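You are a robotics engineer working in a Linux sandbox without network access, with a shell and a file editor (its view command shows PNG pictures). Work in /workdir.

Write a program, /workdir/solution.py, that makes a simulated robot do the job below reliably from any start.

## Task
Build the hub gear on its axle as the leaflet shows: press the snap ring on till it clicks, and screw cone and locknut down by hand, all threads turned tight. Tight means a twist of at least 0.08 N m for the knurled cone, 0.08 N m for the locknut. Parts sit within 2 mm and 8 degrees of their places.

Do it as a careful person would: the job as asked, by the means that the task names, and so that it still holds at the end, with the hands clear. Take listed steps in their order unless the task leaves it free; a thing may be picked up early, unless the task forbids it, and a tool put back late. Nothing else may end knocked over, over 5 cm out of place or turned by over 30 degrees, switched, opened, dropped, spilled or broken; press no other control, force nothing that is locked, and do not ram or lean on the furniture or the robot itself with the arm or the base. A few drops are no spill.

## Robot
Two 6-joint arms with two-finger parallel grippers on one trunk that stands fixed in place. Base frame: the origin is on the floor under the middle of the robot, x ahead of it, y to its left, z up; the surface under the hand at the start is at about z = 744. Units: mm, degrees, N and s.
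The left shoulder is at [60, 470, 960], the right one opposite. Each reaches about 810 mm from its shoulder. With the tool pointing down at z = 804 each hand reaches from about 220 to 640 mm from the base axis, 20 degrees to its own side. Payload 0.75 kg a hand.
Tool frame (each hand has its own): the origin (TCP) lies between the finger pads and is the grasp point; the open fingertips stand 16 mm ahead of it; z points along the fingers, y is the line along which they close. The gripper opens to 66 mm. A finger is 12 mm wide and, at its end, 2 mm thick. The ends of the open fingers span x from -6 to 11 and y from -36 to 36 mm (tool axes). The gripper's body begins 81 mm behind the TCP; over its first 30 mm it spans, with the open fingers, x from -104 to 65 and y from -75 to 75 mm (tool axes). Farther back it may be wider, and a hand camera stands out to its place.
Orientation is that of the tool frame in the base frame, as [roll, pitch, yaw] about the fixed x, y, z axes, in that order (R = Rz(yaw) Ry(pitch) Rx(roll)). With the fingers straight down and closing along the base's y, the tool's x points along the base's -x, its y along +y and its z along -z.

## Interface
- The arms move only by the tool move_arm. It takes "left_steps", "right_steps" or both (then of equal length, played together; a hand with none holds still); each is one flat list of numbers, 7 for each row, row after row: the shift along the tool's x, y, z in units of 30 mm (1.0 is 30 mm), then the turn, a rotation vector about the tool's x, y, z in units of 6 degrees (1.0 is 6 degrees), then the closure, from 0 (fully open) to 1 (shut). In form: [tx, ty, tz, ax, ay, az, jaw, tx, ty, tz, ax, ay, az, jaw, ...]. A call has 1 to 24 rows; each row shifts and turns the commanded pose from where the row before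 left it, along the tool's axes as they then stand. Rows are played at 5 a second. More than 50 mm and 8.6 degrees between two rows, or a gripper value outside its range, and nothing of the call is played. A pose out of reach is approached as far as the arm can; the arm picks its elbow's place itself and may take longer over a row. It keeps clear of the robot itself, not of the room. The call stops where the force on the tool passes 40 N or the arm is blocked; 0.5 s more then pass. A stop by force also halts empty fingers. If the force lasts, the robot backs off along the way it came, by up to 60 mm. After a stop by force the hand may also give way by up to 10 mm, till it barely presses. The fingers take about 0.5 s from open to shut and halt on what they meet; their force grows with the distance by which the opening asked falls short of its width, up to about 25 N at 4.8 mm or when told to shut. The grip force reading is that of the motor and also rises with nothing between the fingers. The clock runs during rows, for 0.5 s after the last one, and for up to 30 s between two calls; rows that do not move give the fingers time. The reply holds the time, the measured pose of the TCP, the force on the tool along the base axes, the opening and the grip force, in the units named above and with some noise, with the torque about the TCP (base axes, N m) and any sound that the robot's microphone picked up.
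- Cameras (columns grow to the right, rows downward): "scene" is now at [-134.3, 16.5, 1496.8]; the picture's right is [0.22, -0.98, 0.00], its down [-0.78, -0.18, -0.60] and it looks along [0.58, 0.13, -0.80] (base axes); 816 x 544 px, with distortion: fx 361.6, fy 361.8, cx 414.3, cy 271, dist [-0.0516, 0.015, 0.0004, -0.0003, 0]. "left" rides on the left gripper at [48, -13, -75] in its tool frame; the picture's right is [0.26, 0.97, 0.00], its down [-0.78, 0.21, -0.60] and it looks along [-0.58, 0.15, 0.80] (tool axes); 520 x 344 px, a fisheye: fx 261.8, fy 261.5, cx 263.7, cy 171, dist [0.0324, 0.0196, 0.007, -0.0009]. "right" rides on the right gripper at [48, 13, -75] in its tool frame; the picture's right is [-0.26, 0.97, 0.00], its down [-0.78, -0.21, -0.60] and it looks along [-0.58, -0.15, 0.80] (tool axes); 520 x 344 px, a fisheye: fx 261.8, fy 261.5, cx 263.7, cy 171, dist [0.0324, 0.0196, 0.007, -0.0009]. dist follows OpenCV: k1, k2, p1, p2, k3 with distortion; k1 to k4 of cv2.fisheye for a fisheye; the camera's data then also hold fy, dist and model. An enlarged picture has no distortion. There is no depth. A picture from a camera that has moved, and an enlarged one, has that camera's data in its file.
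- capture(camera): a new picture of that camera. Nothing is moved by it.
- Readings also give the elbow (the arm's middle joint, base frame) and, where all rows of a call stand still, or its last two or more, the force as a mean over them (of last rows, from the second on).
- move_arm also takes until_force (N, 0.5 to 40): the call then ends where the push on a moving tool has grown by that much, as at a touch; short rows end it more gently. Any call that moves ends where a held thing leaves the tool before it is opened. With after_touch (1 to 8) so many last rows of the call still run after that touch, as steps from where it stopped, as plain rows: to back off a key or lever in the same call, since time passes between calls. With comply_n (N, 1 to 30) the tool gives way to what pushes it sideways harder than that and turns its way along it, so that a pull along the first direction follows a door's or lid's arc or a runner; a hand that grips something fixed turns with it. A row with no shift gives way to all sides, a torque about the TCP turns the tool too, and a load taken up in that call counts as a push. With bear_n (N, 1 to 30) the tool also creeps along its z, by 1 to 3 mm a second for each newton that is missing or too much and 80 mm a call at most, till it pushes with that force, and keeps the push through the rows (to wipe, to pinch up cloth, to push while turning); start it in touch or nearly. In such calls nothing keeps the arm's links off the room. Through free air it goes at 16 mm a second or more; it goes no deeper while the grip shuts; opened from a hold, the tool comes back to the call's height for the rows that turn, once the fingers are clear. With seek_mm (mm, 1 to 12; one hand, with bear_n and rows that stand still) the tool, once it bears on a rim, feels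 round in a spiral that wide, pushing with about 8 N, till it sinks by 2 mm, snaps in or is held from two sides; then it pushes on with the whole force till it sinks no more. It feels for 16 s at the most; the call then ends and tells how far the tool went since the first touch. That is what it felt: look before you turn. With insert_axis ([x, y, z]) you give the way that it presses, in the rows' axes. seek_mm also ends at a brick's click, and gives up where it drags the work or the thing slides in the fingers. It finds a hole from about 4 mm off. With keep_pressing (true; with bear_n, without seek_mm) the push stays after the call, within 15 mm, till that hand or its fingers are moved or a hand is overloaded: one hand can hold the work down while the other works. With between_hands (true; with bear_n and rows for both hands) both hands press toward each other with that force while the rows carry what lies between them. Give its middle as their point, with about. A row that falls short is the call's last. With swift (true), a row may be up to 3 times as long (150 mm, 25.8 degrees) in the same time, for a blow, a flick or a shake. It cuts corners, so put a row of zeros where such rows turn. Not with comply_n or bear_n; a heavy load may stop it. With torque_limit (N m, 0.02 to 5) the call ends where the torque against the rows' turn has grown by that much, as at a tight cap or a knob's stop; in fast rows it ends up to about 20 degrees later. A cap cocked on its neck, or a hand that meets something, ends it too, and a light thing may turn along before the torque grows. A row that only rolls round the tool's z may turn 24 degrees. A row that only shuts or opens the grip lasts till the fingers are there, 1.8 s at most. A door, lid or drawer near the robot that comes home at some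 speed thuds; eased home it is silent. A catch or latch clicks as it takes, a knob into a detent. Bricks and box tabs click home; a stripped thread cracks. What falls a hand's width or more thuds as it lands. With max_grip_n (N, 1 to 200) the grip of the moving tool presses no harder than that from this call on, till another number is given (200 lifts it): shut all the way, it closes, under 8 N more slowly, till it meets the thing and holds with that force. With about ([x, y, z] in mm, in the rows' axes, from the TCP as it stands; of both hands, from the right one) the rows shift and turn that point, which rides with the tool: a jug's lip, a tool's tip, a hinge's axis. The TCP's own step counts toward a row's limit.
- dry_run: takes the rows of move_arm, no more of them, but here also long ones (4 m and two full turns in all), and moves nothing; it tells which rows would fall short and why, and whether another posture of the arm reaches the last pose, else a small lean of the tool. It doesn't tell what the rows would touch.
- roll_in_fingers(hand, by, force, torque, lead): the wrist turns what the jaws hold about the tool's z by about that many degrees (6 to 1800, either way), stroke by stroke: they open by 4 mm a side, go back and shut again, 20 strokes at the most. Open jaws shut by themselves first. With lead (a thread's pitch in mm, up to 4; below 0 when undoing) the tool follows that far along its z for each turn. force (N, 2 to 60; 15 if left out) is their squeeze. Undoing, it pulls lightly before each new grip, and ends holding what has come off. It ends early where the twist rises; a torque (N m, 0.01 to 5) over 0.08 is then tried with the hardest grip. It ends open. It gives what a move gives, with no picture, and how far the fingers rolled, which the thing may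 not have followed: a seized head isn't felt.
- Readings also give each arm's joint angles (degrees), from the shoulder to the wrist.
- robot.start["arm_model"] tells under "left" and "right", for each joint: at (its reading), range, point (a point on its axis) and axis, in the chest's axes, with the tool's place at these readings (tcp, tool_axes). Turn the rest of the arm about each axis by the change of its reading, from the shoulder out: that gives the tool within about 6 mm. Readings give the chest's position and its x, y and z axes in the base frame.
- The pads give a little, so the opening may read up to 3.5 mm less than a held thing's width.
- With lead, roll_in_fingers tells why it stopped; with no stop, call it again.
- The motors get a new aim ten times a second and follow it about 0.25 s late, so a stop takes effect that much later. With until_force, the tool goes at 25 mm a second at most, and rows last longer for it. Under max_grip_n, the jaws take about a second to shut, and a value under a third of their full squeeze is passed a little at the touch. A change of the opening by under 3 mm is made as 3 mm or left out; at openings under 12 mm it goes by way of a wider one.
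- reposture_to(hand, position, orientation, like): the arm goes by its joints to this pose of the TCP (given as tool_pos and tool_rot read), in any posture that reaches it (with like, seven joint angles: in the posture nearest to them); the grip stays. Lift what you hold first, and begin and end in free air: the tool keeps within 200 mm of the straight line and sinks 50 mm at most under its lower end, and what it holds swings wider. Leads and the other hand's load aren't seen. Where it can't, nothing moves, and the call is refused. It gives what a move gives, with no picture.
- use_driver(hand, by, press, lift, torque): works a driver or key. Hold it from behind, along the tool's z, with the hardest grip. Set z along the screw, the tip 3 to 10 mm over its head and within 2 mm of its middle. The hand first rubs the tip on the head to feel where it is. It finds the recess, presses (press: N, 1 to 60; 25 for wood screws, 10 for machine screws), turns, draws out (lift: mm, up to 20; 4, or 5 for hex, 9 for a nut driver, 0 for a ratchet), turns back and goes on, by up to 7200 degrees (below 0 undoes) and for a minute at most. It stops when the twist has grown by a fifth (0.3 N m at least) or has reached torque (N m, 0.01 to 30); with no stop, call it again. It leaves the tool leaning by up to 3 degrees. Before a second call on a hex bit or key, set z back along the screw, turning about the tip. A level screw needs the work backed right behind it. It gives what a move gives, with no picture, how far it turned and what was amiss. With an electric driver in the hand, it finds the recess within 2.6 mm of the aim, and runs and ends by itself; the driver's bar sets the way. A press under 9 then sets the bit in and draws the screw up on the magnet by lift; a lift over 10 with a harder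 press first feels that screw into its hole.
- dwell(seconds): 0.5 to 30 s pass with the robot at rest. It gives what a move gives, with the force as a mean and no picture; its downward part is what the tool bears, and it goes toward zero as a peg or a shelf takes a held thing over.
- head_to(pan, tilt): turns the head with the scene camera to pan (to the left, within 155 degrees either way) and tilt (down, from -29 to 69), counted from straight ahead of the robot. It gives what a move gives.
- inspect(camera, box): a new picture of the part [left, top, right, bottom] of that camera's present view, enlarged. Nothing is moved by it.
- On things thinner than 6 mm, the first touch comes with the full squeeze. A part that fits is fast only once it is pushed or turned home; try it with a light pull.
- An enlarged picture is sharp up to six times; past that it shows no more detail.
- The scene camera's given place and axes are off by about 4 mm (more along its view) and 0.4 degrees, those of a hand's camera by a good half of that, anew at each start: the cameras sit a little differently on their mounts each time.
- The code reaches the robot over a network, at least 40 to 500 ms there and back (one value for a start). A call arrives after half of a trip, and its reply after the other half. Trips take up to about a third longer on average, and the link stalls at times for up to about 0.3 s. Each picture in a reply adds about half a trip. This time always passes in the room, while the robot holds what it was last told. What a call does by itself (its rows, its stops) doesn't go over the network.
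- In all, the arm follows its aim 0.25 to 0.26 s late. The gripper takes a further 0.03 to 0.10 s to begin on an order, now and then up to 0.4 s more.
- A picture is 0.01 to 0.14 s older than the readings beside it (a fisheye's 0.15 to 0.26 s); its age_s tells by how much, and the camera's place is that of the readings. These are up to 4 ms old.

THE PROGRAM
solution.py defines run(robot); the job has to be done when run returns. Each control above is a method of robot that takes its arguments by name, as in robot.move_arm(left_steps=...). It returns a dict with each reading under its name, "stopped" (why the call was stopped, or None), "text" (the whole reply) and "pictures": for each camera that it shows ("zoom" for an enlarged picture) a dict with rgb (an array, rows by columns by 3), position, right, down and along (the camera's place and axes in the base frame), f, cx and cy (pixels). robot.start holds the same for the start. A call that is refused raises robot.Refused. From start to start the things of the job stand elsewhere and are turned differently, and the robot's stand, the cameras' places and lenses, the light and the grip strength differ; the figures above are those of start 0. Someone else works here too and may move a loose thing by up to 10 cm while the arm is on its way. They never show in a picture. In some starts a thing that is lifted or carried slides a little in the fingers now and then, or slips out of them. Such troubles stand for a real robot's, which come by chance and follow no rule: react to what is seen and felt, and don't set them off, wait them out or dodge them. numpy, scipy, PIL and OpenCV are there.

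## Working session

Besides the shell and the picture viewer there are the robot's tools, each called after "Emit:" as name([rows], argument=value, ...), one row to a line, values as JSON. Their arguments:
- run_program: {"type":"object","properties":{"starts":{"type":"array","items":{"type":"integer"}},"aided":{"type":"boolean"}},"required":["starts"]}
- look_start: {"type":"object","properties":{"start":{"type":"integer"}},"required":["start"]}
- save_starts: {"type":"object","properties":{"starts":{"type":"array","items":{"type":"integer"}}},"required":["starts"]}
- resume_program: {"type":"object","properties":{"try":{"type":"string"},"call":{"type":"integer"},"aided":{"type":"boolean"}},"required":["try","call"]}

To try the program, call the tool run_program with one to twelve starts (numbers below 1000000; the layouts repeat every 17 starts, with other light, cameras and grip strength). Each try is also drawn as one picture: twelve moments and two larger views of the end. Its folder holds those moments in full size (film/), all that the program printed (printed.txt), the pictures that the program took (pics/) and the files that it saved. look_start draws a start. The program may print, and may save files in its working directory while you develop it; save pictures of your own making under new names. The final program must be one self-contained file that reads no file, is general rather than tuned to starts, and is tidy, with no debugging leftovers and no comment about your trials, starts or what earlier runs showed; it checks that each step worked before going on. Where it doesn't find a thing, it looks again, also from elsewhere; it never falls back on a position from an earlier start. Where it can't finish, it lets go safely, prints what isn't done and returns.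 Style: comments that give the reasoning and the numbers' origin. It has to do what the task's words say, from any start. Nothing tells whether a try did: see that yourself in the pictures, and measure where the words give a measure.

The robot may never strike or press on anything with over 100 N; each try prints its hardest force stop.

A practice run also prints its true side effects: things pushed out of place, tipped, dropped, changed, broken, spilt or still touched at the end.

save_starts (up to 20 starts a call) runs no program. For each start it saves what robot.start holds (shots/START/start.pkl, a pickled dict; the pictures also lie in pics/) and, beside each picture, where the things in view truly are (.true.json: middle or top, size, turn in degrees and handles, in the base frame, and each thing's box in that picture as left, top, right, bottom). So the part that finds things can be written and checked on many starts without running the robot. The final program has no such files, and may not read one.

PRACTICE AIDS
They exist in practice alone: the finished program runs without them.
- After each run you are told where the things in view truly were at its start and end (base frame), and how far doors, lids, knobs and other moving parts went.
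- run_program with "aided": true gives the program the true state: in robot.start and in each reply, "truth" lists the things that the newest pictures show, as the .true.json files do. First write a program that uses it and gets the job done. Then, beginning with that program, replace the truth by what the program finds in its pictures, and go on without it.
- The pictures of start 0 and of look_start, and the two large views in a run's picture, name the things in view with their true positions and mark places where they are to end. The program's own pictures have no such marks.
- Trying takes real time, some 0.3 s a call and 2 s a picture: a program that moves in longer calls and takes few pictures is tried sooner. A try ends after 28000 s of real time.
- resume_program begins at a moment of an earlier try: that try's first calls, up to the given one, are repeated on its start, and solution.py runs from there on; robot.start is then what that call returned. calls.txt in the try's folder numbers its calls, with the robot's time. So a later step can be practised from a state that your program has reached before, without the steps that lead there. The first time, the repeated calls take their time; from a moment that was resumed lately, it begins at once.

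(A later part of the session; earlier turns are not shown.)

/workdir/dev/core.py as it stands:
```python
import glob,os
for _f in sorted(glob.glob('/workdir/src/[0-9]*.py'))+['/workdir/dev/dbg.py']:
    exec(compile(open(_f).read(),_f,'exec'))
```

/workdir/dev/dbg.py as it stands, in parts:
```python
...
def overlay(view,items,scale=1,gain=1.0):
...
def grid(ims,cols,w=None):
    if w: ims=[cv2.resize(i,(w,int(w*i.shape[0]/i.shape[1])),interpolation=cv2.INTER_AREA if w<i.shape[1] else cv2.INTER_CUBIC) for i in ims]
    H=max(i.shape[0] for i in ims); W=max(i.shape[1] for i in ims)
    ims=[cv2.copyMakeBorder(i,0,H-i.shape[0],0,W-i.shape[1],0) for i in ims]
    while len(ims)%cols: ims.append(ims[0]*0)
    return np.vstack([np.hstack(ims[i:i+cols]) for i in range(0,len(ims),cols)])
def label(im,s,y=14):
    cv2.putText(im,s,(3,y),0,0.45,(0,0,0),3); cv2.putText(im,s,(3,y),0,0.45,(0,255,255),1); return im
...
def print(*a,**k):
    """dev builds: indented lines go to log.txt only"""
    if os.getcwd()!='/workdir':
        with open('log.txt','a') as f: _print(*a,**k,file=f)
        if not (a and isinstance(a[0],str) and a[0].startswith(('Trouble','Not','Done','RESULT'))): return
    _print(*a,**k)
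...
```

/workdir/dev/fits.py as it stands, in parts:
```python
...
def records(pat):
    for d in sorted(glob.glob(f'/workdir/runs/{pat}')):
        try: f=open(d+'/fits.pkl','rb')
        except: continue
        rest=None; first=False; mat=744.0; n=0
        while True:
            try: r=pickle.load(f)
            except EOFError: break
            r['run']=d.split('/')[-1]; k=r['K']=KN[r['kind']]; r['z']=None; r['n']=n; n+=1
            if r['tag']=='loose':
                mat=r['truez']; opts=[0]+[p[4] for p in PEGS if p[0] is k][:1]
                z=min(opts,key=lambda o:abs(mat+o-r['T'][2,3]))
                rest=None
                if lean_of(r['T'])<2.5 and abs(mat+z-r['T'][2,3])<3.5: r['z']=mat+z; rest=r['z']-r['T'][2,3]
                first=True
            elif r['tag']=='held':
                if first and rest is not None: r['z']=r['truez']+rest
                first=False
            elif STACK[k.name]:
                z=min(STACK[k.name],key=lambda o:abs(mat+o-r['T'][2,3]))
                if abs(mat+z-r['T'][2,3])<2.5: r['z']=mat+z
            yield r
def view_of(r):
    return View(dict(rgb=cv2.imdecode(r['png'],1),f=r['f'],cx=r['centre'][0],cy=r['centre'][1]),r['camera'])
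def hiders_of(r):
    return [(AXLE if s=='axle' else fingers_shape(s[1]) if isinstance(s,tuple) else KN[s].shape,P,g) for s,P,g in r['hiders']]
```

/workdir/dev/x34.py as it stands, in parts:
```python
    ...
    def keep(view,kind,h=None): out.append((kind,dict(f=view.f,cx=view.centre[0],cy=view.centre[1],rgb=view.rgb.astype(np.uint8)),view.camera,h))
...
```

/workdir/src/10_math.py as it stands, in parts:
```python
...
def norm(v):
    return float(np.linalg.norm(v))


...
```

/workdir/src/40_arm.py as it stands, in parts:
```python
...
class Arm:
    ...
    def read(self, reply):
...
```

Emit:
run_program(starts=[1,2,3,4,5,6,8,9,10,12])

```text
start 1: the program ran to its end; ended at 4002 s after 2192 calls; force stops 13, the hardest at 48 N; side effects: none; picture: runs/050_start1/film.png
truly, at the start (base frame, mm): ball cage middle [335.0, 138.0, 753.0], turned -87.0 degrees; ball cage middle [335.0, 75.0, 753.0], turned -90.0 degrees; planet carrier middle [410.0, 88.0, 753.0], turned -90.0 degrees; planet gear middle [304.0, 32.0, 749.0], turned -57.0 degrees; planet pin middle [309.0, -132.0, 754.0], turned -1.0 degrees; planet gear middle [322.0, -64.0, 749.0], turned -83.0 degrees; planet pin middle [359.0, -75.0, 754.0], turned 149.0 degrees; planet gear middle [286.0, -57.0, 749.0], turned -100.0 degrees; gear ring middle [533.0, 96.0, 755.0], turned -89.0 degrees; pawl middle [286.0, -166.0, 750.0], turned -98.0 degrees; pawl middle [430.0, -207.0, 750.0], turned -100.0 degrees; bronze clutch middle [374.0, 15.0, 750.0], turned -105.0 degrees; ball ring middle [526.0, 16.0, 753.0], turned 100.0 degrees; sprocket driver middle [426.0, -158.0, 755.0], turned -89.0 degrees; dust ring middle [492.0, -195.0, 753.0], turned -90.0 degrees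; three-lug sprocket middle [538.0, -100.0, 755.0], turned -90.0 degrees
truly, at the end (base frame, mm): ball cage middle [335.0, 138.0, 753.0], turned -87.0 degrees; ball cage middle [432.0, -30.0, 776.0], turned -59.0 degrees; planet carrier middle [432.0, -30.0, 784.0], turned -48.0 degrees; planet pin middle [435.0, -12.0, 792.0], turned 7.0 degrees; planet gear middle [304.0, 32.0, 749.0], turned -57.0 degrees; planet pin middle [382.0, -216.0, 754.0], turned 159.0 degrees; planet gear middle [322.0, -64.0, 749.0], turned -83.0 degrees; planet pin middle [442.0, -65.0, 751.0], turned 164.0 degrees; planet gear middle [286.0, -57.0, 749.0], turned -100.0 degrees; gear ring middle [533.0, 96.0, 755.0], turned -89.0 degrees; pawl middle [286.0, -166.0, 750.0], turned -98.0 degrees; pawl middle [430.0, -207.0, 750.0], turned -100.0 degrees; bronze clutch middle [371.0, 15.0, 750.0], turned -94.0 degrees; ball ring middle [526.0, 16.0, 753.0], turned 100.0 degrees; sprocket driver middle [426.0, -158.0, 755.0], turned -89.0 degrees; dust ring middle [492.0, -195.0, 753.0], turned -90.0 degrees
d one.
Trouble: no hand can take the planet pin to its place.
Trouble: the right arm was stopped: stopped in row 1 (right hand): the force on the tool passed its limit at 43 N (the readings are from after the stop); the commanded pose is now the measured one.
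Trouble: the right arm was stopped: stopped in row 1 (right hand): the force on the tool passed its limit at 48 N (the readings are from after the stop); the commanded pose is now the measured one.
Trouble: the right arm was stopped: stopped in row 1 (right hand): the force on the tool passed its limit at 48 N (the readings are from after the stop); the commanded pose is now the measured one.
Trouble: the right arm was stopped: stopped in row 1 (right hand): the force on the tool passed its limit at 46 N (the readings are from after the stop); the commanded pose is now the measured one.
Trouble: the planet pin is not where it was.
Trouble: the fingers did not get hold of the planet pin.
Trouble: the planet pin is not where it was.
Trouble: the planet pin is not where it was.
Trouble: the right arm was stopped: stopped in row 1 (right hand): the force on the tool passed its limit at 40 N (the readings are from after the stop); the commanded pose is now the measured one.
Trouble: no hand can take the planet pin to its place.
Trouble: the planet pin is not where it was.
Trouble: the right arm was stopped: stopped in row 1 (right hand): the force on the tool passed its limit at 43 N (the readings are from after the stop); the commanded pose is now the measured one.
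Trouble: no hand can take the planet pin to its place.
Trouble: no hand can take the planet pin to its place.
Trouble: the right arm was stopped: stopped in row 1 (right hand): the force on the tool passed its limit at 47 N (the readings are from after the stop); the commanded pose is now the measured one.
Trouble: no hand can take the planet pin to its place.
Trouble: the right arm was stopped: stopped in row 1 (right hand): the force on the tool passed its limit at 40 N (the readings are from after the stop); the commanded pose is now the measured one.
Trouble: the planet pin is not where it was.
Trouble: the right arm was stopped: stopped in row 1 (right hand): the force on the tool passed its limit at 47 N (the readings are from after the stop); the commanded pose is now the measured one.
Trouble: no hand can take the planet pin to its place.
Not done: the planet pin could not be fitted, so this and all later steps of the leaflet are left.

start 2: the program ran to its end; ended at 3049 s after 1326 calls; force stops 0; side effects: none; picture: runs/050_start2/film.png
truly, at the start (base frame, mm): ball cage middle [362.0, 82.0, 750.0], turned -82.0 degrees; ball cage middle [385.0, 25.0, 753.0], turned -90.0 degrees; planet carrier middle [460.0, 38.0, 753.0], turned -90.0 degrees; planet pin middle [402.0, -127.0, 754.0], turned -14.0 degrees; planet gear middle [332.0, -55.0, 751.0], turned -113.0 degrees; planet pin middle [426.0, -94.0, 754.0], turned -158.0 degrees; planet gear middle [322.0, -98.0, 753.0], turned -90.0 degrees; planet pin middle [479.0, -157.0, 754.0], turned 69.0 degrees; planet gear middle [328.0, -238.0, 749.0], turned -94.0 degrees; gear ring middle [561.0, 106.0, 755.0], turned 176.0 degrees; pawl middle [449.0, -155.0, 750.0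], turned 59.0 degrees; bronze clutch middle [385.0, -38.0, 754.0], turned -90.0 degrees; ball ring middle [548.0, -44.0, 753.0], turned -87.0 degrees; sprocket driver middle [442.0, -216.0, 755.0], turned -90.0 degrees; dust ring middle [542.0, -245.0, 753.0], turned -90.0 degrees; three-lug sprocket middle [588.0, -150.0, 755.0], turned -90.0 degrees
truly, at the end (base frame, mm): ball cage middle [482.0, -80.0, 776.0], turned -131.0 degrees; ball cage middle [412.0, 77.0, 747.0], turned -162.0 degrees; planet carrier middle [482.0, -80.0, 784.0], turned 30.0 degrees; planet pin middle [473.0, -94.0, 792.0], turned 83.0 degrees; planet gear middle [332.0, -55.0, 751.0], turned -113.0 degrees; planet pin middle [499.0, -80.0, 792.0], turned 25.0 degrees; planet gear middle [322.0, -98.0, 753.0], turned -90.0 degrees; planet pin middle [472.0, -153.0, 747.0], turned 65.0 degrees; planet gear middle [328.0, -238.0, 749.0], turned -94.0 degrees; gear ring middle [561.0, 106.0, 755.0], turned 176.0 degrees; pawl middle [446.0, -154.0, 746.0], turned 55.0 degrees; bronze clutch middle [385.0, -38.0, 754.0], turned -90.0 degrees; ball ring middle [548.0, -44.0, 753.0], turned -87.0 degrees; sprocket driver middle [442.0, -216.0, 755.0], turned -90.0 degrees; dust ring middle [542.0, -245.0, 753.0], turned -90.0 degrees; three-lug sprocket middle [588.0, -150.0, 755.0], turned -90.0 degrees
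RESULT drops ['locknut', 'ball cage', 'planet carrier', 'snap ring', 'planet pin']
RESULT dropped ball cage 12 49 [-75.  84. 145.]
Trouble: dropped.
RESULT dropped planet carrier 11 19 [ -0.  33. 142.]
Trouble: dropped.
RESULT dropped planet pin 6 17 [ -4. -64. 149.]
Trouble: dropped.
Trouble: no planet pin is to be seen.
Trouble: the planet pin is not where it was.
Trouble: no hand can take the planet pin to its place.
Trouble: no hand can take the planet pin to its place.
Trouble: no hand can take the planet pin to its place.
Trouble: no hand can take the planet pin to its place.
Trouble: no hand can take the planet pin to its place.
Trouble: no hand can take the planet pin to its place.
Trouble: no hand can take the planet pin to its place.
Trouble: no hand can take the planet pin to its place.
Trouble: no hand can take the planet pin to its place.
Trouble: no hand can take the planet pin to its place.
Trouble: no hand can take the planet pin to its place.
Trouble: no hand can take the planet pin to its place.
Trouble: no hand can take the planet pin to its place.
Trouble: no hand can take the planet pin to its place.
Trouble: no hand can take the planet pin to its place.
Trouble: no hand can take the planet pin to its place.
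Trouble: no hand can take the planet pin to its place.
Trouble: no hand can take the planet pin to its place.
Trouble: no hand can take the planet pin to its place.
Trouble: no hand can take the planet pin to its place.
Trouble: no hand can take the planet pin to its place.
Trouble: no hand can take the planet pin to its place.
Trouble: no hand can take the planet pin to its place.
Trouble: no hand can take the planet pin to its place.
Trouble: no hand can take the planet pin to its place.
Trouble: no hand can take the planet pin to its place.
Not done: the planet pin could not be fitted, so this and all later steps of the leaflet are left.

start 3: the program ran to its end; ended at 4645 s after 2223 calls; force stops 1, the hardest at 46 N; side effects: none; picture: runs/050_start3/film.png
truly, at the start (base frame, mm): ball cage middle [435.0, 38.0, 753.0], turned -90.0 degrees; ball cage middle [435.0, -25.0, 753.0], turned -90.0 degrees; planet carrier middle [510.0, -12.0, 753.0], turned -90.0 degrees; planet gear middle [381.0, -60.0, 749.0], turned -104.0 degrees; planet gear middle [405.0, -120.0, 749.0], turned -87.0 degrees; planet pin middle [513.0, -278.0, 754.0], turned 53.0 degrees; planet gear middle [377.0, -186.0, 751.0], turned -97.0 degrees; gear ring middle [617.0, 31.0, 755.0], turned -104.0 degrees; pawl middle [384.0, -280.0, 750.0], turned 45.0 degrees; bronze clutch middle [450.0, -74.0, 750.0], turned -101.0 degrees; ball ring middle [638.0, -114.0, 753.0], turned -115.0 degrees; sprocket driver middle [511.0, -221.0, 755.0], turned -54.0 degrees; dust ring middle [592.0, -295.0, 753.0], turned -90.0 degrees; three-lug sprocket middle [638.0, -200.0, 755.0], turned -90.0 degrees; snap ring middle [435.0, -290.0, 755.0], turned -90.0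 degrees; knurled cone middle [458.0, -138.0, 748.0], turned -108.0 degrees
truly, at the end (base frame, mm): ball cage middle [435.0, 38.0, 753.0], turned -90.0 degrees; ball cage middle [532.0, -130.0, 776.0], turned 15.0 degrees; planet carrier middle [532.0, -130.0, 784.0], turned 31.0 degrees; planet pin middle [358.0, -248.0, 747.0], turned 45.0 degrees; planet gear middle [381.0, -60.0, 749.0], turned -104.0 degrees; planet gear middle [405.0, -120.0, 749.0], turned -87.0 degrees; planet pin middle [602.0, -269.0, 747.0], turned -91.0 degrees; planet gear middle [377.0, -186.0, 751.0], turned -97.0 degrees; gear ring middle [617.0, 31.0, 755.0], turned -104.0 degrees; pawl middle [559.0, -74.0, 750.0], turned -154.0 degrees; pawl middle [384.0, -280.0, 750.0], turned 45.0 degrees; bronze clutch middle [450.0, -74.0, 750.0], turned -101.0 degrees; ball ring middle [638.0, -114.0, 753.0], turned -115.0 degrees; sprocket driver middle [511.0, -221.0, 755.0], turned -54.0 degrees; dust ring middle [592.0, -295.0, 753.0], turned -90.0 degrees; three-lug sprocket middle [638.0, -200.0, 755.0], turned -90.0 degrees
RESULT drops ['planet gear', 'dust ring', 'sprocket driver', 'planet pin', 'planet pin']
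RESULT dropped planet pin 21 22 [-10. -18.  84.]
Trouble: dropped.
RESULT dropped planet pin 17 26 [-12. -35. 149.]
Trouble: dropped.
Trouble: no planet pin is to be seen.
Trouble: the planet pin is not where it was.
Trouble: no planet pin is to be seen.
Trouble: no planet pin is to be seen.
Trouble: no planet pin is to be seen.
Trouble: no planet pin is to be seen.
Trouble: no planet pin is to be seen.
Trouble: no planet pin is to be seen.
Trouble: no planet pin is to be seen.
Trouble: no hand can take the planet pin to its place.
Trouble: the planet pin is not where it was.
Trouble: no planet pin is to be seen.
Trouble: no hand can take the planet pin to its place.
Trouble: no hand can take the planet pin to its place.
Trouble: no hand can take the planet pin to its place.
Trouble: no hand can take the planet pin to its place.
Trouble: no hand can take the planet pin to its place.
Trouble: no hand can take the planet pin to its place.
Trouble: no hand can take the planet pin to its place.
Trouble: no hand can take the planet pin to its place.
Trouble: the planet pin is not where it was.
Trouble: the planet pin is not where it was.
Trouble: the planet pin is not where it was.
Trouble: the planet pin is not where it was.
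Trouble: the planet pin is not where it was.
Trouble: the right arm was stopped: stopped in row 1 (right hand): the force on the tool passed its limit at 46 N (the readings are from after the stop); the commanded pose is now the measured one.
Trouble: the planet pin is not where it was.
Not done: the planet pin could not be fitted, so this and all later steps of the leaflet are left.

start 4: the program ran to its end; ended at 2223 s after 1130 calls; force stops 0; side effects: none; picture: runs/050_start4/film.png
truly, at the start (base frame, mm): ball cage middle [285.0, 138.0, 753.0], turned -90.0 degrees; ball cage middle [285.0, 75.0, 753.0], turned -90.0 degrees; planet carrier middle [360.0, 88.0, 753.0], turned -90.0 degrees; planet pin middle [274.0, -106.0, 754.0], turned -51.0 degrees; planet gear middle [235.0, 68.0, 749.0], turned -74.0 degrees; planet gear middle [233.0, 24.0, 749.0], turned -72.0 degrees; planet gear middle [242.0, -82.0, 749.0], turned -93.0 degrees; gear ring middle [448.0, 133.0, 755.0], turned -90.0 degrees; pawl middle [206.0, -183.0, 750.0], turned 19.0 degrees; pawl middle [350.0, -168.0, 750.0], turned 55.0 degrees; bronze clutch middle [325.0, 30.0, 750.0], turned -76.0 degrees; ball ring middle [451.0, -10.0, 753.0], turned -103.0 degrees; sprocket driver middle [402.0, -124.0, 755.0], turned -73.0 degrees; dust ring middle [442.0, -195.0, 753.0], turned -90.0 degrees; three-lug sprocket middle [488.0, -100.0, 755.0], turned -90.0 degrees; snap ring middle [285.0, -190.0, 755.0], turned -90.0 degrees
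truly, at the end (base frame, mm): ball cage middle [285.0, 138.0, 753.0], turned -90.0 degrees; ball cage middle [382.0, -30.0, 776.0], turned -162.0 degrees; planet carrier middle [382.0, -30.0, 784.0], turned -91.0 degrees; planet pin middle [399.0, -30.0, 792.0], turned -171.0 degrees; planet gear middle [235.0, 68.0, 749.0], turned -74.0 degrees; planet pin middle [334.0, 146.0, 747.0], turned -44.0 degrees; planet gear middle [233.0, 24.0, 749.0], turned -72.0 degrees; planet pin middle [373.0, -44.0, 792.0], turned 158.0 degrees; planet gear middle [242.0, -82.0, 749.0], turned -93.0 degrees; gear ring middle [448.0, 133.0, 755.0], turned -90.0 degrees; pawl middle [206.0, -183.0, 750.0], turned 19.0 degrees; pawl middle [350.0, -168.0, 750.0], turned 55.0 degrees; bronze clutch middle [325.0, 30.0, 750.0], turned -76.0 degrees; ball ring middle [416.0, 59.0, 753.0], turned -128.0 degrees; sprocket driver middle [402.0, -124.0, 755.0], turned -73.0 degrees; dust ring middle [442.0, -195.0, 753.0], turned -90.0 degrees
RESULT drops ['planet gear', 'gear ring', 'planet carrier', 'bronze clutch', 'planet pin']
RESULT dropped planet carrier 11 40 [-21.  96. 146.]
Trouble: dropped.
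RESULT dropped planet pin 4 19 [119. 145. 149.]
Trouble: dropped.
Trouble: the planet pin is not where it was.
Trouble: no planet pin is to be seen.
Trouble: no planet pin is to be seen.
Trouble: the planet pin is not where it was.
Trouble: the planet pin is not where it was.
Trouble: the planet pin is not where it was.
Trouble: no hand can take the planet pin to its place.
Trouble: no hand can take the planet pin to its place.
Trouble: no hand can take the planet pin to its place.
Trouble: no hand can take the planet pin to its place.
Trouble: no hand can take the planet pin to its place.
Trouble: no hand can take the planet pin to its place.
Trouble: no hand can take the planet pin to its place.
Trouble: no hand can take the planet pin to its place.
Trouble: no hand can take the planet pin to its place.
Trouble: no hand can take the planet pin to its place.
Trouble: no hand can take the planet pin to its place.
Trouble: no hand can take the planet pin to its place.
Trouble: no hand can take the planet pin to its place.
Trouble: no hand can take the planet pin to its place.
Trouble: no hand can take the planet pin to its place.
Trouble: no hand can take the planet pin to its place.
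Trouble: no hand can take the planet pin to its place.
Trouble: no hand can take the planet pin to its place.
Trouble: no hand can take the planet pin to its place.
Trouble: no hand can take the planet pin to its place.
Trouble: no hand can take the planet pin to its place.
Not done: the planet pin could not be fitted, so this and all later steps of the leaflet are left.

start 5: the program ran to its end; ended at 5487 s after 1923 calls; force stops 0; side effects: none; picture: runs/050_start5/film.png
truly, at the start (base frame, mm): ball cage middle [385.0, 88.0, 753.0], turned -90.0 degrees; ball cage middle [341.0, 28.0, 747.0], turned -87.0 degrees; planet carrier middle [460.0, 37.0, 753.0], turned -96.0 degrees; planet gear middle [323.0, -36.0, 751.0], turned -94.0 degrees; planet pin middle [424.0, -147.0, 754.0], turned -28.0 degrees; planet gear middle [345.0, -183.0, 749.0], turned -96.0 degrees; planet gear middle [322.0, -148.0, 753.0], turned -90.0 degrees; gear ring middle [541.0, 84.0, 755.0], turned -99.0 degrees; pawl middle [477.0, -233.0, 750.0], turned 79.0 degrees; pawl middle [536.0, -148.0, 750.0], turned -147.0 degrees; bronze clutch middle [377.0, -20.0, 752.0], turned -86.0 degrees; ball ring middle [587.0, -9.0, 753.0], turned 23.0 degrees; sprocket driver middle [477.0, -159.0, 755.0], turned -102.0 degrees; dust ring middle [542.0, -245.0, 753.0], turned -90.0 degrees; three-lug sprocket middle [588.0, -150.0, 755.0], turned -90.0 degrees; snap ring middle [385.0, -240.0, 755.0], turned -90.0 degrees
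truly, at the end (base frame, mm): ball cage middle [385.0, 88.0, 753.0], turned -90.0 degrees; ball cage middle [482.0, -80.0, 776.0], turned -180.0 degrees; planet carrier middle [482.0, -80.0, 784.0], turned 152.0 degrees; planet gear middle [499.0, -79.0, 794.0], turned -178.0 degrees; planet pin middle [473.0, -66.0, 792.0], turned -76.0 degrees; planet gear middle [474.0, -95.0, 794.0], turned 14.0 degrees; planet gear middle [473.0, -66.0, 794.0], turned -162.0 degrees; gear ring middle [488.0, -70.0, 838.0], turned -48.0 degrees; pawl middle [477.0, -233.0, 750.0], turned 79.0 degrees; pawl middle [536.0, -148.0, 750.0], turned -147.0 degrees; bronze clutch middle [377.0, -20.0, 752.0], turned -86.0 degrees; ball ring middle [587.0, -9.0, 753.0], turned 23.0 degrees; sprocket driver middle [477.0, -159.0, 755.0], turned -102.0 degrees; dust ring middle [542.0, -245.0, 753.0], turned -90.0 degrees; three-lug sprocket middle [588.0, -150.0, 755.0], turned -90.0 degrees; snap ring middle [385.0, -240.0, 755.0], turned -90.0 degrees
RESULT drops ['dust ring', 'gear ring', 'snap ring', 'pawl', 'pawl']
RESULT dropped gear ring 15 16 [  0.   1. 154.]
Trouble: dropped.
Trouble: no gear ring is to be seen.
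Trouble: no gear ring is to be seen.
Trouble: no gear ring is to be seen.
Trouble: no gear ring is to be seen.
Trouble: no gear ring is to be seen.
Trouble: no gear ring is to be seen.
Trouble: no gear ring is to be seen.
Trouble: no gear ring is to be seen.
Trouble: no gear ring is to be seen.
Trouble: no gear ring is to be seen.
Trouble: no gear ring is to be seen.
Trouble: no gear ring is to be seen.
Trouble: no hand can take the gear ring to its place.
Trouble: no gear ring is to be seen.
Trouble: no gear ring is to be seen.
Trouble: no gear ring is to be seen.
Trouble: no gear ring is to be seen.
Trouble: no gear ring is to be seen.
Trouble: no gear ring is to be seen.
Not done: the gear ring could not be fitted, so this and all later steps of the leaflet are left.

start 6: the program ran to its end; ended at 2578 s after 1874 calls; force stops 0; side effects: none; picture: runs/050_start6/film.png
truly, at the start (base frame, mm): ball cage middle [335.0, 238.0, 753.0], turned -90.0 degrees; ball cage middle [335.0, 175.0, 753.0], turned -90.0 degrees; planet carrier middle [410.0, 188.0, 753.0], turned -90.0 degrees; planet pin middle [383.0, 237.0, 754.0], turned -141.0 degrees; planet gear middle [292.0, 143.0, 749.0], turned -97.0 degrees; planet pin middle [346.0, 110.0, 754.0], turned -50.0 degrees; planet gear middle [346.0, 80.0, 749.0], turned -100.0 degrees; planet pin middle [353.0, 140.0, 754.0], turned 60.0 degrees; planet gear middle [287.0, -60.0, 749.0], turned -90.0 degrees; gear ring middle [503.0, 240.0, 755.0], turned -95.0 degrees; pawl middle [390.0, 127.0, 750.0], turned 110.0 degrees; pawl middle [553.0, -64.0, 750.0], turned -74.0 degrees; bronze clutch middle [430.0, -6.0, 750.0], turned -86.0 degrees; ball ring middle [516.0, 133.0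, 753.0], turned 62.0 degrees; sprocket driver middle [402.0, -78.0, 755.0], turned -86.0 degrees; dust ring middle [492.0, -95.0, 753.0], turned -90.0 degrees
truly, at the end (base frame, mm): ball cage middle [432.0, 70.0, 825.0], turned 161.0 degrees; ball cage middle [432.0, 70.0, 776.0], turned -163.0 degrees; planet carrier middle [432.0, 70.0, 784.0], turned -89.0 degrees; planet gear middle [424.0, 55.0, 794.0], turned 150.0 degrees; planet pin middle [424.0, 55.0, 792.0], turned 153.0 degrees; planet gear middle [423.0, 84.0, 794.0], turned -114.0 degrees; planet gear middle [448.0, 70.0, 794.0], turned 9.0 degrees; gear ring middle [432.0, 71.0, 800.0], turned -91.0 degrees; pawl middle [415.0, 71.0, 812.0], turned 89.0 degrees; bronze clutch middle [432.0, 70.0, 812.0], turned -93.0 degrees; ball ring middle [432.0, 70.0, 815.0], turned 27.0 degrees; sprocket driver middle [432.0, 70.0, 831.0], turned -89.0 degrees; dust ring middle [432.0, 70.0, 833.0], turned -144.0 degrees; three-lug sprocket middle [432.0, 70.0, 836.0], turned -89.0 degrees; snap ring middle [432.0, 70.0, 840.0], turned -68.0 degrees; knurled cone middle [432.0, 70.0, 847.0], turned 99.0 degrees
RESULT drops ['knurled cone', 'dust ring', 'planet carrier', 'ball ring', 'planet pin']
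RESULT dropped planet carrier 3 26 [-20. 117. 123.]
Trouble: dropped.
RESULT dropped planet pin 2 30 [-47. 166. 114.]
Trouble: dropped.
Trouble: no planet pin is to be seen.
Trouble: the planet pin is not where it was.
Trouble: the planet pin is not where it was.
Trouble: the planet pin is not where it was.
Trouble: no hand can take the planet pin to its place.
Trouble: no hand can take the planet pin to its place.
RESULT dropped ball ring 11 47 [ 67.  50. 147.]
Trouble: dropped.
RESULT dropped dust ring 12 17 [ 13. -19. 139.]
Trouble: dropped.
RESULT dropped knurled cone 11 12 [  2.  -0. 146.]
Trouble: dropped.
Done: the hub is built, the snap ring has clicked, and cone and locknut are tight.

start 8: the program ran to its end; ended at 1403 s after 756 calls; force stops 0; side effects: none; picture: runs/050_start8/film.png
truly, at the start (base frame, mm): ball cage middle [335.0, 38.0, 753.0], turned -90.0 degrees; ball cage middle [286.0, -44.0, 751.0], turned -86.0 degrees; planet carrier middle [410.0, -12.0, 753.0], turned -90.0 degrees; planet pin middle [344.0, -11.0, 754.0], turned -8.0 degrees; planet gear middle [294.0, -113.0, 749.0], turned -64.0 degrees; planet pin middle [413.0, -60.0, 754.0], turned 21.0 degrees; planet gear middle [367.0, -114.0, 749.0], turned -75.0 degrees; planet gear middle [399.0, -209.0, 749.0], turned -73.0 degrees; gear ring middle [489.0, 18.0, 755.0], turned -164.0 degrees; pawl middle [477.0, -96.0, 750.0], turned 160.0 degrees; pawl middle [485.0, -180.0, 750.0], turned -99.0 degrees; bronze clutch middle [332.0, -69.0, 752.0], turned -79.0 degrees; ball ring middle [536.0, -80.0, 753.0], turned -91.0 degrees; sprocket driver middle [418.0, -275.0, 755.0], turned -72.0 degrees; dust ring middle [492.0, -295.0, 753.0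], turned -90.0 degrees; three-lug sprocket middle [538.0, -200.0, 755.0], turned -90.0 degrees
truly, at the end (base frame, mm): ball cage middle [335.0, 38.0, 753.0], turned -90.0 degrees; ball cage middle [432.0, -130.0, 776.0], turned -18.0 degrees; planet carrier middle [432.0, -130.0, 784.0], turned -90.0 degrees; planet pin middle [424.0, -116.0, 792.0], turned -80.0 degrees; planet gear middle [294.0, -113.0, 749.0], turned -64.0 degrees; planet pin middle [213.0, -192.0, 743.0], turned -131.0 degrees; planet gear middle [367.0, -114.0, 749.0], turned -75.0 degrees; planet pin middle [424.0, -145.0, 792.0], turned -25.0 degrees; planet gear middle [399.0, -209.0, 749.0], turned -73.0 degrees; gear ring middle [489.0, 18.0, 755.0], turned -164.0 degrees; pawl middle [477.0, -96.0, 750.0], turned 160.0 degrees; pawl middle [485.0, -180.0, 750.0], turned -99.0 degrees; bronze clutch middle [332.0, -69.0, 752.0], turned -79.0 degrees; ball ring middle [536.0, -80.0, 753.0], turned -91.0 degrees; sprocket driver middle [418.0, -275.0, 755.0], turned -72.0 degrees; dust ring middle [492.0, -295.0, 753.0], turned -90.0 degrees
RESULT drops ['planet gear', 'pawl', 'bronze clutch', 'planet pin', 'pawl']
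RESULT dropped planet pin 13 17 [-10. -18. 116.]
Trouble: dropped.
Trouble: no planet pin is to be seen.
Trouble: no hand can take the planet pin to its place.
Trouble: no hand can take the planet pin to its place.
Trouble: no hand can take the planet pin to its place.
Trouble: no hand can take the planet pin to its place.
Trouble: no hand can take the planet pin to its place.
Trouble: no hand can take the planet pin to its place.
Trouble: no hand can take the planet pin to its place.
Trouble: no hand can take the planet pin to its place.
Trouble: no hand can take the planet pin to its place.
Trouble: no hand can take the planet pin to its place.
Trouble: no hand can take the planet pin to its place.
Trouble: no hand can take the planet pin to its place.
Trouble: no hand can take the planet pin to its place.
Trouble: no hand can take the planet pin to its place.
Trouble: no hand can take the planet pin to its place.
Trouble: no hand can take the planet pin to its place.
Trouble: no hand can take the planet pin to its place.
Trouble: no hand can take the planet pin to its place.
Trouble: no hand can take the planet pin to its place.
Trouble: no hand can take the planet pin to its place.
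Trouble: no hand can take the planet pin to its place.
Trouble: no hand can take the planet pin to its place.
Trouble: no hand can take the planet pin to its place.
Trouble: no hand can take the planet pin to its place.
Trouble: no hand can take the planet pin to its place.
Trouble: no hand can take the planet pin to its place.
Trouble: no hand can take the planet pin to its place.
Not done: the planet pin could not be fitted, so this and all later steps of the leaflet are left.

start 9: the program ran to its end; ended at 2670 s after 1920 calls; force stops 0; side effects: none; picture: runs/050_start9/film.png
truly, at the start (base frame, mm): ball cage middle [385.0, 38.0, 753.0], turned -90.0 degrees; ball cage middle [385.0, -25.0, 753.0], turned -90.0 degrees; planet carrier middle [460.0, -12.0, 753.0], turned -90.0 degrees; planet pin middle [413.0, -161.0, 754.0], turned 153.0 degrees; planet gear middle [333.0, -64.0, 749.0], turned -104.0 degrees; planet pin middle [438.0, -180.0, 754.0], turned -46.0 degrees; planet gear middle [333.0, -152.0, 751.0], turned -98.0 degrees; planet gear middle [322.0, -198.0, 753.0], turned -90.0 degrees; gear ring middle [545.0, -27.0, 755.0], turned 96.0 degrees; pawl middle [332.0, -282.0, 750.0], turned -100.0 degrees; bronze clutch middle [385.0, -88.0, 754.0], turned -90.0 degrees; ball ring middle [580.0, -109.0, 753.0], turned -1.0 degrees; sprocket driver middle [447.0, -250.0, 756.0], turned -93.0 degrees; dust ring middle [542.0, -295.0, 753.0], turned -90.0 degrees; three-lug sprocket middle [588.0, -200.0, 755.0], turned -90.0 degrees; snap ring middle [385.0, -290.0, 755.0], turned -90.0 degrees
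truly, at the end (base frame, mm): ball cage middle [482.0, -130.0, 825.0], turned -138.0 degrees; ball cage middle [482.0, -130.0, 776.0], turned -95.0 degrees; planet carrier middle [482.0, -130.0, 784.0], turned -95.0 degrees; planet pin middle [472.0, -143.0, 792.0], turned -132.0 degrees; planet gear middle [472.0, -143.0, 794.0], turned 15.0 degrees; planet pin middle [499.0, -131.0, 792.0], turned 103.0 degrees; planet gear middle [498.0, -131.0, 794.0], turned -83.0 degrees; planet gear middle [475.0, -115.0, 794.0], turned -178.0 degrees; gear ring middle [482.0, -130.0, 800.0], turned 86.0 degrees; pawl middle [500.0, -132.0, 812.0], turned -94.0 degrees; bronze clutch middle [482.0, -130.0, 812.0], turned 178.0 degrees; ball ring middle [482.0, -130.0, 815.0], turned 7.0 degrees; sprocket driver middle [482.0, -130.0, 831.0], turned 150.0 degrees; dust ring middle [482.0, -130.0, 833.0], turned -115.0 degrees; three-lug sprocket middle [482.0, -130.0, 836.0], turned -90.0 degrees; snap ring middle [482.0, -130.0, 840.0], turned -78.0 degrees
RESULT drops ['ball ring', 'dust ring', 'pawl', 'gear ring', 'pawl']
RESULT dropped gear ring 7 20 [ 59.  89. 150.]
Trouble: dropped.
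RESULT dropped pawl 15 17 [-21.   1. 102.]
Trouble: dropped.
Trouble: the pawl is not where it was.
RESULT dropped pawl 2 34 [-149. -149.  108.]
Trouble: dropped.
Trouble: the pawl is not where it was.
Trouble: the fingers did not get hold of the pawl.
Trouble: the pawl is not where it was.
Trouble: the fingers did not get hold of the pawl.
RESULT dropped ball ring 12 21 [ 43.  14. 147.]
Trouble: dropped.
RESULT dropped dust ring 10 15 [ 15. -24. 138.]
Trouble: dropped.
Done: the hub is built, the snap ring has clicked, and cone and locknut are tight.

start 10: the program ran to its end; ended at 1310 s after 805 calls; force stops 0; side effects: none; picture: runs/050_start10/film.png
truly, at the start (base frame, mm): ball cage middle [335.0, 38.0, 753.0], turned -90.0 degrees; ball cage middle [335.0, -25.0, 753.0], turned -90.0 degrees; planet carrier middle [410.0, -12.0, 753.0], turned -90.0 degrees; planet pin middle [371.0, -58.0, 754.0], turned -55.0 degrees; planet gear middle [272.0, -98.0, 753.0], turned -90.0 degrees; planet pin middle [423.0, -80.0, 754.0], turned 102.0 degrees; planet gear middle [300.0, -154.0, 749.0], turned -69.0 degrees; planet pin middle [488.0, -201.0, 754.0], turned 35.0 degrees; planet gear middle [284.0, -262.0, 749.0], turned -96.0 degrees; gear ring middle [491.0, 28.0, 755.0], turned -98.0 degrees; pawl middle [481.0, -231.0, 750.0], turned 83.0 degrees; pawl middle [353.0, -179.0, 750.0], turned -128.0 degrees; bronze clutch middle [367.0, -94.0, 750.0], turned -94.0 degrees; ball ring middle [520.0, -96.0, 753.0], turned 23.0 degrees; sprocket driver middle [414.0, -209.0, 755.0], turned -80.0 degrees; dust ring middle [492.0, -295.0, 753.0], turned -90.0 degrees
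truly, at the end (base frame, mm): ball cage middle [335.0, 38.0, 753.0], turned -90.0 degrees; ball cage middle [432.0, -130.0, 776.0], turned -17.0 degrees; planet carrier middle [432.0, -130.0, 784.0], turned -89.0 degrees; planet gear middle [424.0, -115.0, 794.0], turned 35.0 degrees; planet gear middle [424.0, -144.0, 794.0], turned -180.0 degrees; planet gear middle [449.0, -130.0, 794.0], turned -72.0 degrees; gear ring middle [431.0, -130.0, 800.0], turned -90.0 degrees; pawl middle [414.0, -130.0, 812.0], turned 90.0 degrees; pawl middle [376.0, -155.0, 747.0], turned -177.0 degrees; bronze clutch middle [437.0, -40.0, 750.0], turned -82.0 degrees; ball ring middle [520.0, -96.0, 753.0], turned 23.0 degrees; sprocket driver middle [414.0, -209.0, 755.0], turned -80.0 degrees; dust ring middle [492.0, -295.0, 753.0], turned -90.0 degrees; three-lug sprocket middle [538.0, -200.0, 755.0], turned -90.0 degrees; snap ring middle [335.0, -290.0, 755.0], turned -90.0 degrees; knurled cone middle [312.0, -82.0, 748.0], turned -103.0 degrees
RESULT drops ['dust ring', 'ball cage', 'bronze clutch', 'ball ring', 'pawl']
RESULT dropped ball cage 15 45 [-68.  71. 136.]
Trouble: dropped.
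RESULT dropped pawl 16 29 [-42. -21. 144.]
Trouble: dropped.
Trouble: no hand can take the pawl to its place.
Trouble: no hand can take the pawl to its place.
Trouble: no hand can take the pawl to its place.
Trouble: no hand can take the pawl to its place.
Trouble: no hand can take the pawl to its place.
Trouble: no hand can take the pawl to its place.
Trouble: no hand can take the pawl to its place.
Trouble: no hand can take the pawl to its place.
Trouble: no hand can take the pawl to its place.
Trouble: no hand can take the pawl to its place.
Trouble: no hand can take the pawl to its place.
Trouble: no hand can take the pawl to its place.
Not done: the pawl could not be fitted, so this and all later steps of the leaflet are left.

start 12: the program ran to its end; ended at 1912 s after 887 calls; force stops 0; side effects: none; picture: runs/050_start12/film.png
truly, at the start (base frame, mm): ball cage middle [385.0, 38.0, 753.0], turned -90.0 degrees; ball cage middle [385.0, -25.0, 753.0], turned -90.0 degrees; planet carrier middle [460.0, -12.0, 753.0], turned -90.0 degrees; planet pin middle [430.0, -221.0, 754.0], turned 88.0 degrees; planet gear middle [331.0, -115.0, 749.0], turned -95.0 degrees; planet pin middle [347.0, -13.0, 754.0], turned -49.0 degrees; planet gear middle [326.0, -164.0, 749.0], turned -86.0 degrees; planet pin middle [467.0, -226.0, 754.0], turned -50.0 degrees; planet gear middle [341.0, -237.0, 749.0], turned -82.0 degrees; gear ring middle [573.0, -20.0, 755.0], turned 115.0 degrees; pawl middle [420.0, -151.0, 750.0], turned -57.0 degrees; pawl middle [415.0, -186.0, 750.0], turned 104.0 degrees; bronze clutch middle [385.0, -88.0, 754.0], turned -90.0 degrees; ball ring middle [573.0, -103.0, 753.0], turned 88.0 degrees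; sprocket driver middle [461.0, -273.0, 755.0], turned -76.0 degrees; dust ring middle [542.0, -295.0, 753.0], turned -90.0 degrees
truly, at the end (base frame, mm): ball cage middle [385.0, 38.0, 753.0], turned -90.0 degrees; ball cage middle [482.0, -130.0, 776.0], turned -104.0 degrees; planet carrier middle [482.0, -130.0, 784.0], turned 150.0 degrees; planet pin middle [474.0, -116.0, 792.0], turned -79.0 degrees; planet gear middle [331.0, -115.0, 749.0], turned -95.0 degrees; planet pin middle [351.0, -1.0, 747.0], turned -20.0 degrees; planet gear middle [326.0, -164.0, 749.0], turned -86.0 degrees; planet pin middle [499.0, -130.0, 792.0], turned 61.0 degrees; planet gear middle [341.0, -237.0, 749.0], turned -82.0 degrees; gear ring middle [573.0, -20.0, 755.0], turned 115.0 degrees; pawl middle [420.0, -151.0, 750.0], turned -57.0 degrees; pawl middle [415.0, -186.0, 750.0], turned 104.0 degrees; bronze clutch middle [385.0, -88.0, 754.0], turned -90.0 degrees; ball ring middle [573.0, -103.0, 753.0], turned 88.0 degrees; sprocket driver middle [461.0, -273.0, 755.0], turned -76.0 degrees; dust ring middle [542.0, -295.0, 753.0], turned -90.0 degrees
RESULT drops ['ball ring', 'gear ring', 'three-lug sprocket', 'sprocket driver', 'planet pin']
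RESULT dropped planet pin 6 20 [-113.  103.  149.]
Trouble: dropped.
Trouble: no planet pin is to be seen.
Trouble: the planet pin is not where it was.
Trouble: no hand can take the planet pin to its place.
Trouble: no hand can take the planet pin to its place.
Trouble: no hand can take the planet pin to its place.
Trouble: the planet pin is not where it was.
Trouble: no hand can take the planet pin to its place.
Trouble: no hand can take the planet pin to its place.
Trouble: the planet pin is not where it was.
Trouble: no hand can take the planet pin to its place.
Trouble: no hand can take the planet pin to its place.
Trouble: no hand can take the planet pin to its place.
Trouble: no hand can take the planet pin to its place.
Trouble: no hand can take the planet pin to its place.
Trouble: no hand can take the planet pin to its place.
Trouble: no hand can take the planet pin to its place.
Trouble: no hand can take the planet pin to its place.
Trouble: the planet pin is not where it was.
Trouble: no hand can take the planet pin to its place.
Trouble: the planet pin is not where it was.
Trouble: the planet pin is not where it was.
Trouble: no hand can take the planet pin to its place.
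Not done: the planet pin could not be fitted, so this and all later steps of the leaflet are left.
```

```bash
cd /workdir; cat > dev/after.sh <<'E'
#!/bin/bash
# after.sh run start pattern nlines
awk -v pat="$3" '$0~pat{p=1} p' runs/$1_start$2/log.txt | grep -v -E "^(left|right|rig|lef|time)|    redo|checkpoint|    approach" | cut -c1-${5:-190} | head -${4:-40}
E
chmod +x dev/after.sh; for s in 2 4 8; do echo "=== $s"; dev/after.sh 050 $s "dropped planet pin" 42; done
```

```text
=== 2
RESULT dropped planet pin 6 17 [ -4. -64. 149.]
Trouble: dropped.
   lost ['ball cage', 'planet pin', 'pawl', 'ball ring']
   found ball ring 1.02 [65.51 35.96 -0.09] 0 0
   found ball cage 0.99 [-70.77 156.07  -0.05] 18 0
   examine [408.1   77.41 748.33] [('ball cage', 0.88, 322, 1), ('planet pin', 0.73, 55, 9)]
   examine [544.61 -42.44 754.29] [('planet pin', 0.58, 38, 23), ('pawl', 0.56, 65, 37), ('ball ring', 0.82, 317, 0)]
   examine [479.17 -78.53 790.36] []
   examine [469.18 -79.49 749.39] []
   examine [441.07  38.66 749.39] []
   examine [ 440.8  -152.35  749.39] [('pawl', 0.72, 77, 91)]
   examine [ 468.42 -151.62  749.39] []
   examine [ 595.32 -682.37  749.39] []
   examine [ 713.31 -748.98  749.39] []
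   examine [479.17 -78.53 790.36] []
   examine [479.17 -78.53 790.36] []
   missing ['planet pin']
  choose planet pin direct 3.9 pick 0.9 seat 2.6 lean 0
    loose planet pin score 0.83 lean 0 [-0.04 -0.08 -0.42] [422.87 -92.55 744.95]
  pick planet pin right cost 3.8 b 0 tilt 20 turn 270 lift 3.0 slope 0
    shut: miss [ 0.42 -0.75 -0.29] 
    shut: width 4.7 of 6
    held planet pin score 0.65 w 4.7 [-0.11  0.38  0.18 -0.72 -0.17  0.22]
    held planet pin score 0.63 w 4.7 [ 0.12 -0.11  0.14  0.35  0.29 -0.16]
    built planet carrier score 0.95 [ -0.65  -0.17  -0.88   0.01   0.25 120.3 ]
    sink 4:0.0 -0:-0.6 [-0.1  -0.12]
    attempt 0: above -0.9 lift 3.0 mouth 7
    held planet pin score 0.66 w 4.7 [ 0.03 -0.05 -0.11  0.28 -0.07 -0.07]
    check planet pin score 0.79 [-0.39 -0.13  2.45  0.71 -0.44 -0.  ]
  choose planet pin direct 5.7 pick 0.8 seat 3.6 lean 0
    loose planet pin score 0.80 lean 0 [ 1.19 -0.35 -0.79] [ 399.43 -126.11  744.59]
  pick planet pin right cost 5.7 b 342 tilt 20 turn 312 lift 3.0 slope 0
    shut: miss [ 0.07 -0.66 -0.06] 
    shut: width 4.7 of 6
    held planet pin score 0.74 w 4.7 [ 0.13  0.3   0.06 -0.85 -0.35  0.26]
    held planet pin score 0.71 w 4.7 [ 0.43 -0.07  0.11  0.59 -0.07 -0.23]
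    built planet carrier score 0.87 [ -0.58  -0.08  -0.46   0.06  -0.22 119.69]
    sink 3:0.0 -0:-0.4 [-0.02 -0.44]
    attempt 0: above -0.7 lift 3.0 mouth 7
    held planet pin score 0.66 w 4.7 [ 0.1   0.01 -0.27  0.15 -0.09 -0.16]
    check planet pin score 0.81 [-0.59 -0.26  2.59 -0.31 -0.45 -0.  ]
Trouble: no planet pin is to be seen.
=== 4
RESULT dropped planet pin 4 19 [119. 145. 149.]
Trouble: dropped.
   lost ['planet pin', 'planet pin', 'ball ring']
   found ball ring 1.02 [99.   24.24 -0.14] 0 0
   found planet pin 1.01 [125.15  55.17  -0.02] 0 0
   examine [509.87  26.43 755.79] [('planet pin', 0.82, 63, 13)]
   examine [483.86  -4.6  754.67] [('ball ring', 0.75, 256, 0)]
   examine [384.94 -29.15 790.99] []
   examine [374.71 -29.86 749.81] []
   examine [468.07  -7.53 749.81] []
   examine [496.94 113.09 749.81] [('planet pin', 0.6, 44, 89)]
   missing []
  choose planet pin direct 5.1 pick 0.9 seat 4.2 lean 0
    loose planet pin score 0.80 lean 0 [-0.24  0.7  -0.31] [ 276.53 -104.62  745.5 ]
  pick planet pin right cost 5.1 b 300 tilt 8 turn 330 lift 1.5 slope 0
    shut: miss [ 0.78 -0.17  0.03] 
    shut: width 4.6 of 6
    held planet pin score 0.69 w 4.6 [ 0.13 -0.18  0.39  0.72  0.1  -0.08]
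    held planet pin score 0.68 w 4.6 [ 0.06  0.12 -0.04 -0.36  0.13  0.07]
    built planet carrier score 0.90 [   0.7    -0.02   -0.13    0.17   -0.47 -119.78]
    sink 8:0.0 3:1.5 0:4.2 [2.86 2.53]
    attempt 0: above 4.6 lift 1.5 mouth 7
    held planet pin score 0.68 w 4.6 [-0.03  0.05  0.04 -0.18  0.02  0.06]
    built planet carrier score 0.90 [   0.54    0.17   -0.5     0.09   -0.29 -119.7 ]
    sink 5:0.0 0:0.2 [-0.39  0.03]
    attempt 1: above 0.4 lift 1.5 mouth 7
    held planet pin score 0.75 w 4.6 [-0.02  0.44 -0.16 -1.19 -0.34  0.23]
    check planet pin score 0.69 [-0.2  -0.09  1.97  0.02  0.03  0.  ]
  choose planet pin direct 7.2 pick 4.2 seat 3.0 lean 13
    loose planet pin score 0.80 lean 0 [-3.78 -1.02 -0.57] [510.51  26.24 745.12]
  pick planet pin right cost 7.6 b 48 tilt 26 turn 222 lift 3.0 slope 0
    shut: miss [ 0.76 -0.18  1.34] 
    shut: width 4.6 of 6
    held planet pin score 0.69 w 4.6 [ 0.84  0.29 -0.41 -1.04  0.04  0.34]
    held planet pin score 0.65 w 4.6 [ 0.23 -0.07 -0.31  0.37  0.16 -0.18]
    built planet carrier score 0.90 [  -0.7    -0.09   -0.62   -0.23   -0.11 -119.64]
    sink 3:0.0 -0:3.1 -2:4.3 [1.03 1.25]
    attempt 0: above 2.6 lift 3.0 mouth 7
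    held planet pin score 0.73 w 4.6 [ 0.45 -0.15 -0.24  0.39  1.51 -0.32]
    built planet carrier score 0.85 [  -0.31   -0.54   -0.78   -0.12   -0.29 -120.69]
    sink 4:0.0 -0:-0.7 [-0.26  0.42]
    attempt 1: above -1.0 lift 3.0 mouth 7
=== 8
RESULT dropped planet pin 13 17 [-10. -18. 116.]
Trouble: dropped.
   lost ['planet pin']
   examine [ 427.18 -130.4   791.34] []
   examine [ 418.01 -130.22  749.77] []
   examine [390.51 -11.54 749.77] []
   examine [ 579.6  -733.29  749.77] []
   examine [ 699.14 -736.55  749.77] []
   examine [ 679.35 -811.1   749.77] []
   examine [ 427.18 -130.4   791.34] []
   examine [ 427.18 -130.4   791.34] []
   missing ['planet pin']
  choose planet pin direct 3.8 pick 1.2 seat 2.6 lean 0
    loose planet pin score 0.75 lean 0 [ 0.64  0.39 -0.57] [478.74 -55.08 745.19]
  pick planet pin right cost 3.8 b 24 tilt 14 turn 246 lift 3.0 slope 0
    shut: miss [-0.31 -0.51 -1.3 ] 
    shut: width 4.8 of 6
    held planet pin score 0.74 w 4.8 [ 0.1   0.14  0.26  0.04 -0.02 -0.02]
    held planet pin score 0.75 w 4.8 [ 0.15  0.03 -0.22  0.06  0.04 -0.02]
    built planet carrier score 0.92 [  0.    -0.38  -0.54   0.21   0.49 119.74]
    sink 5:0.0 0:3.2 -1:4.4 [1.35 0.59]
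    attempt 0: above 3.2 lift 3.0 mouth 7
    held planet pin score 0.67 w 4.8 [ 0.3   0.05 -0.12 -0.23  0.85  0.02]
    built planet carrier score 0.91 [ -0.11  -0.19  -0.28  -0.03   0.31 120.27]
    sink 4:0.0 -0:-0.3 [ 0.33 -0.21]
    attempt 1: above -0.6 lift 3.0 mouth 7
    held planet pin score 0.75 w 4.8 [ 0.05  0.29 -0.24 -0.64 -0.2   0.2 ]
    check planet pin score 0.81 [-0.29 -0.08  1.77  0.44 -0.3  -0.  ]
  choose planet pin direct 4.5 pick 1.1 seat 2.8 lean 0
    loose planet pin score 0.77 lean 0 [ 0.52 -0.55 -1.26] [339.99 -11.97 744.5 ]
  pick planet pin right cost 4.5 b 18 tilt 20 turn 258 lift 3.0 slope 0
    shut: miss [ 0.09 -0.65  0.26] 
    shut: width 4.8 of 6
    held planet pin score 0.74 w 4.8 [-0.34  0.2   0.04 -0.17 -0.27  0.02]
    held planet pin score 0.65 w 4.8 [ 0.04 -0.02  0.01  0.06  0.04 -0.02]
    built planet carrier score 0.88 [  0.06   0.39  -0.58   0.19  -0.15 120.05]
    sink 3:0.0 -0:-0.5 [ 0.08 -0.7 ]
    attempt 0: above -0.8 lift 3.0 mouth 7
    held planet pin score 0.60 w 4.8 [-0.11  0.41 -0.04 -0.99 -0.3   0.43]
    check planet pin score 0.86 [-0.13 -0.18  2.68  0.   -0.19 -0.  ]
Trouble: no planet pin is to be seen.
   lost ['planet pin']
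```

```bash
cd /workdir; cat > dev/f21.py <<'E'
exec(open('/workdir/dev/fits.py').read())
TR={'050_start2':[(472,-153,747)],'050_start4':[(334,146,747)],'050_start8':[(213,-192,743)],'050_start12':[(351,-1,747)],'050_start3':[(358,-248,747),(602,-269,747)],'050_start1':[(442,-65,751)]}
ims=[];keep=[]
for run,ts in TR.items():
  for t in ts:
    n=0; last=[]
    for r in records(run):
        if r['tag'] in('examine','loose') and norm((r['T'][:3,3]-t)[:2])<22: last.append(r)
    print(run,t,len(last))
    for r in last[:1]+last[-2:]:
        v=view_of(r); keep.append(r)
        ims.append(label(overlay(v,[] if r['tag']=='examine' else [(r['K'].shape,r['T'],hiders_of(r))]),f"{run[4:]} {r['tag']} {r['n']}"))
cv2.imwrite('/tmp/m.png',grid(ims,6,320))
E
sed -i "s/elif STACK\[k.name\]:/elif r['tag']!='examine' and STACK[k.name]:/" dev/fits.py; python3 dev/f21.py
```

```text
050_start2 (472, -153, 747) 2
050_start4 (334, 146, 747) 11
050_start8 (213, -192, 743) 0
050_start12 (351, -1, 747) 14
050_start3 (358, -248, 747) 21
050_start3 (602, -269, 747) 0
050_start1 (442, -65, 751) 3
```

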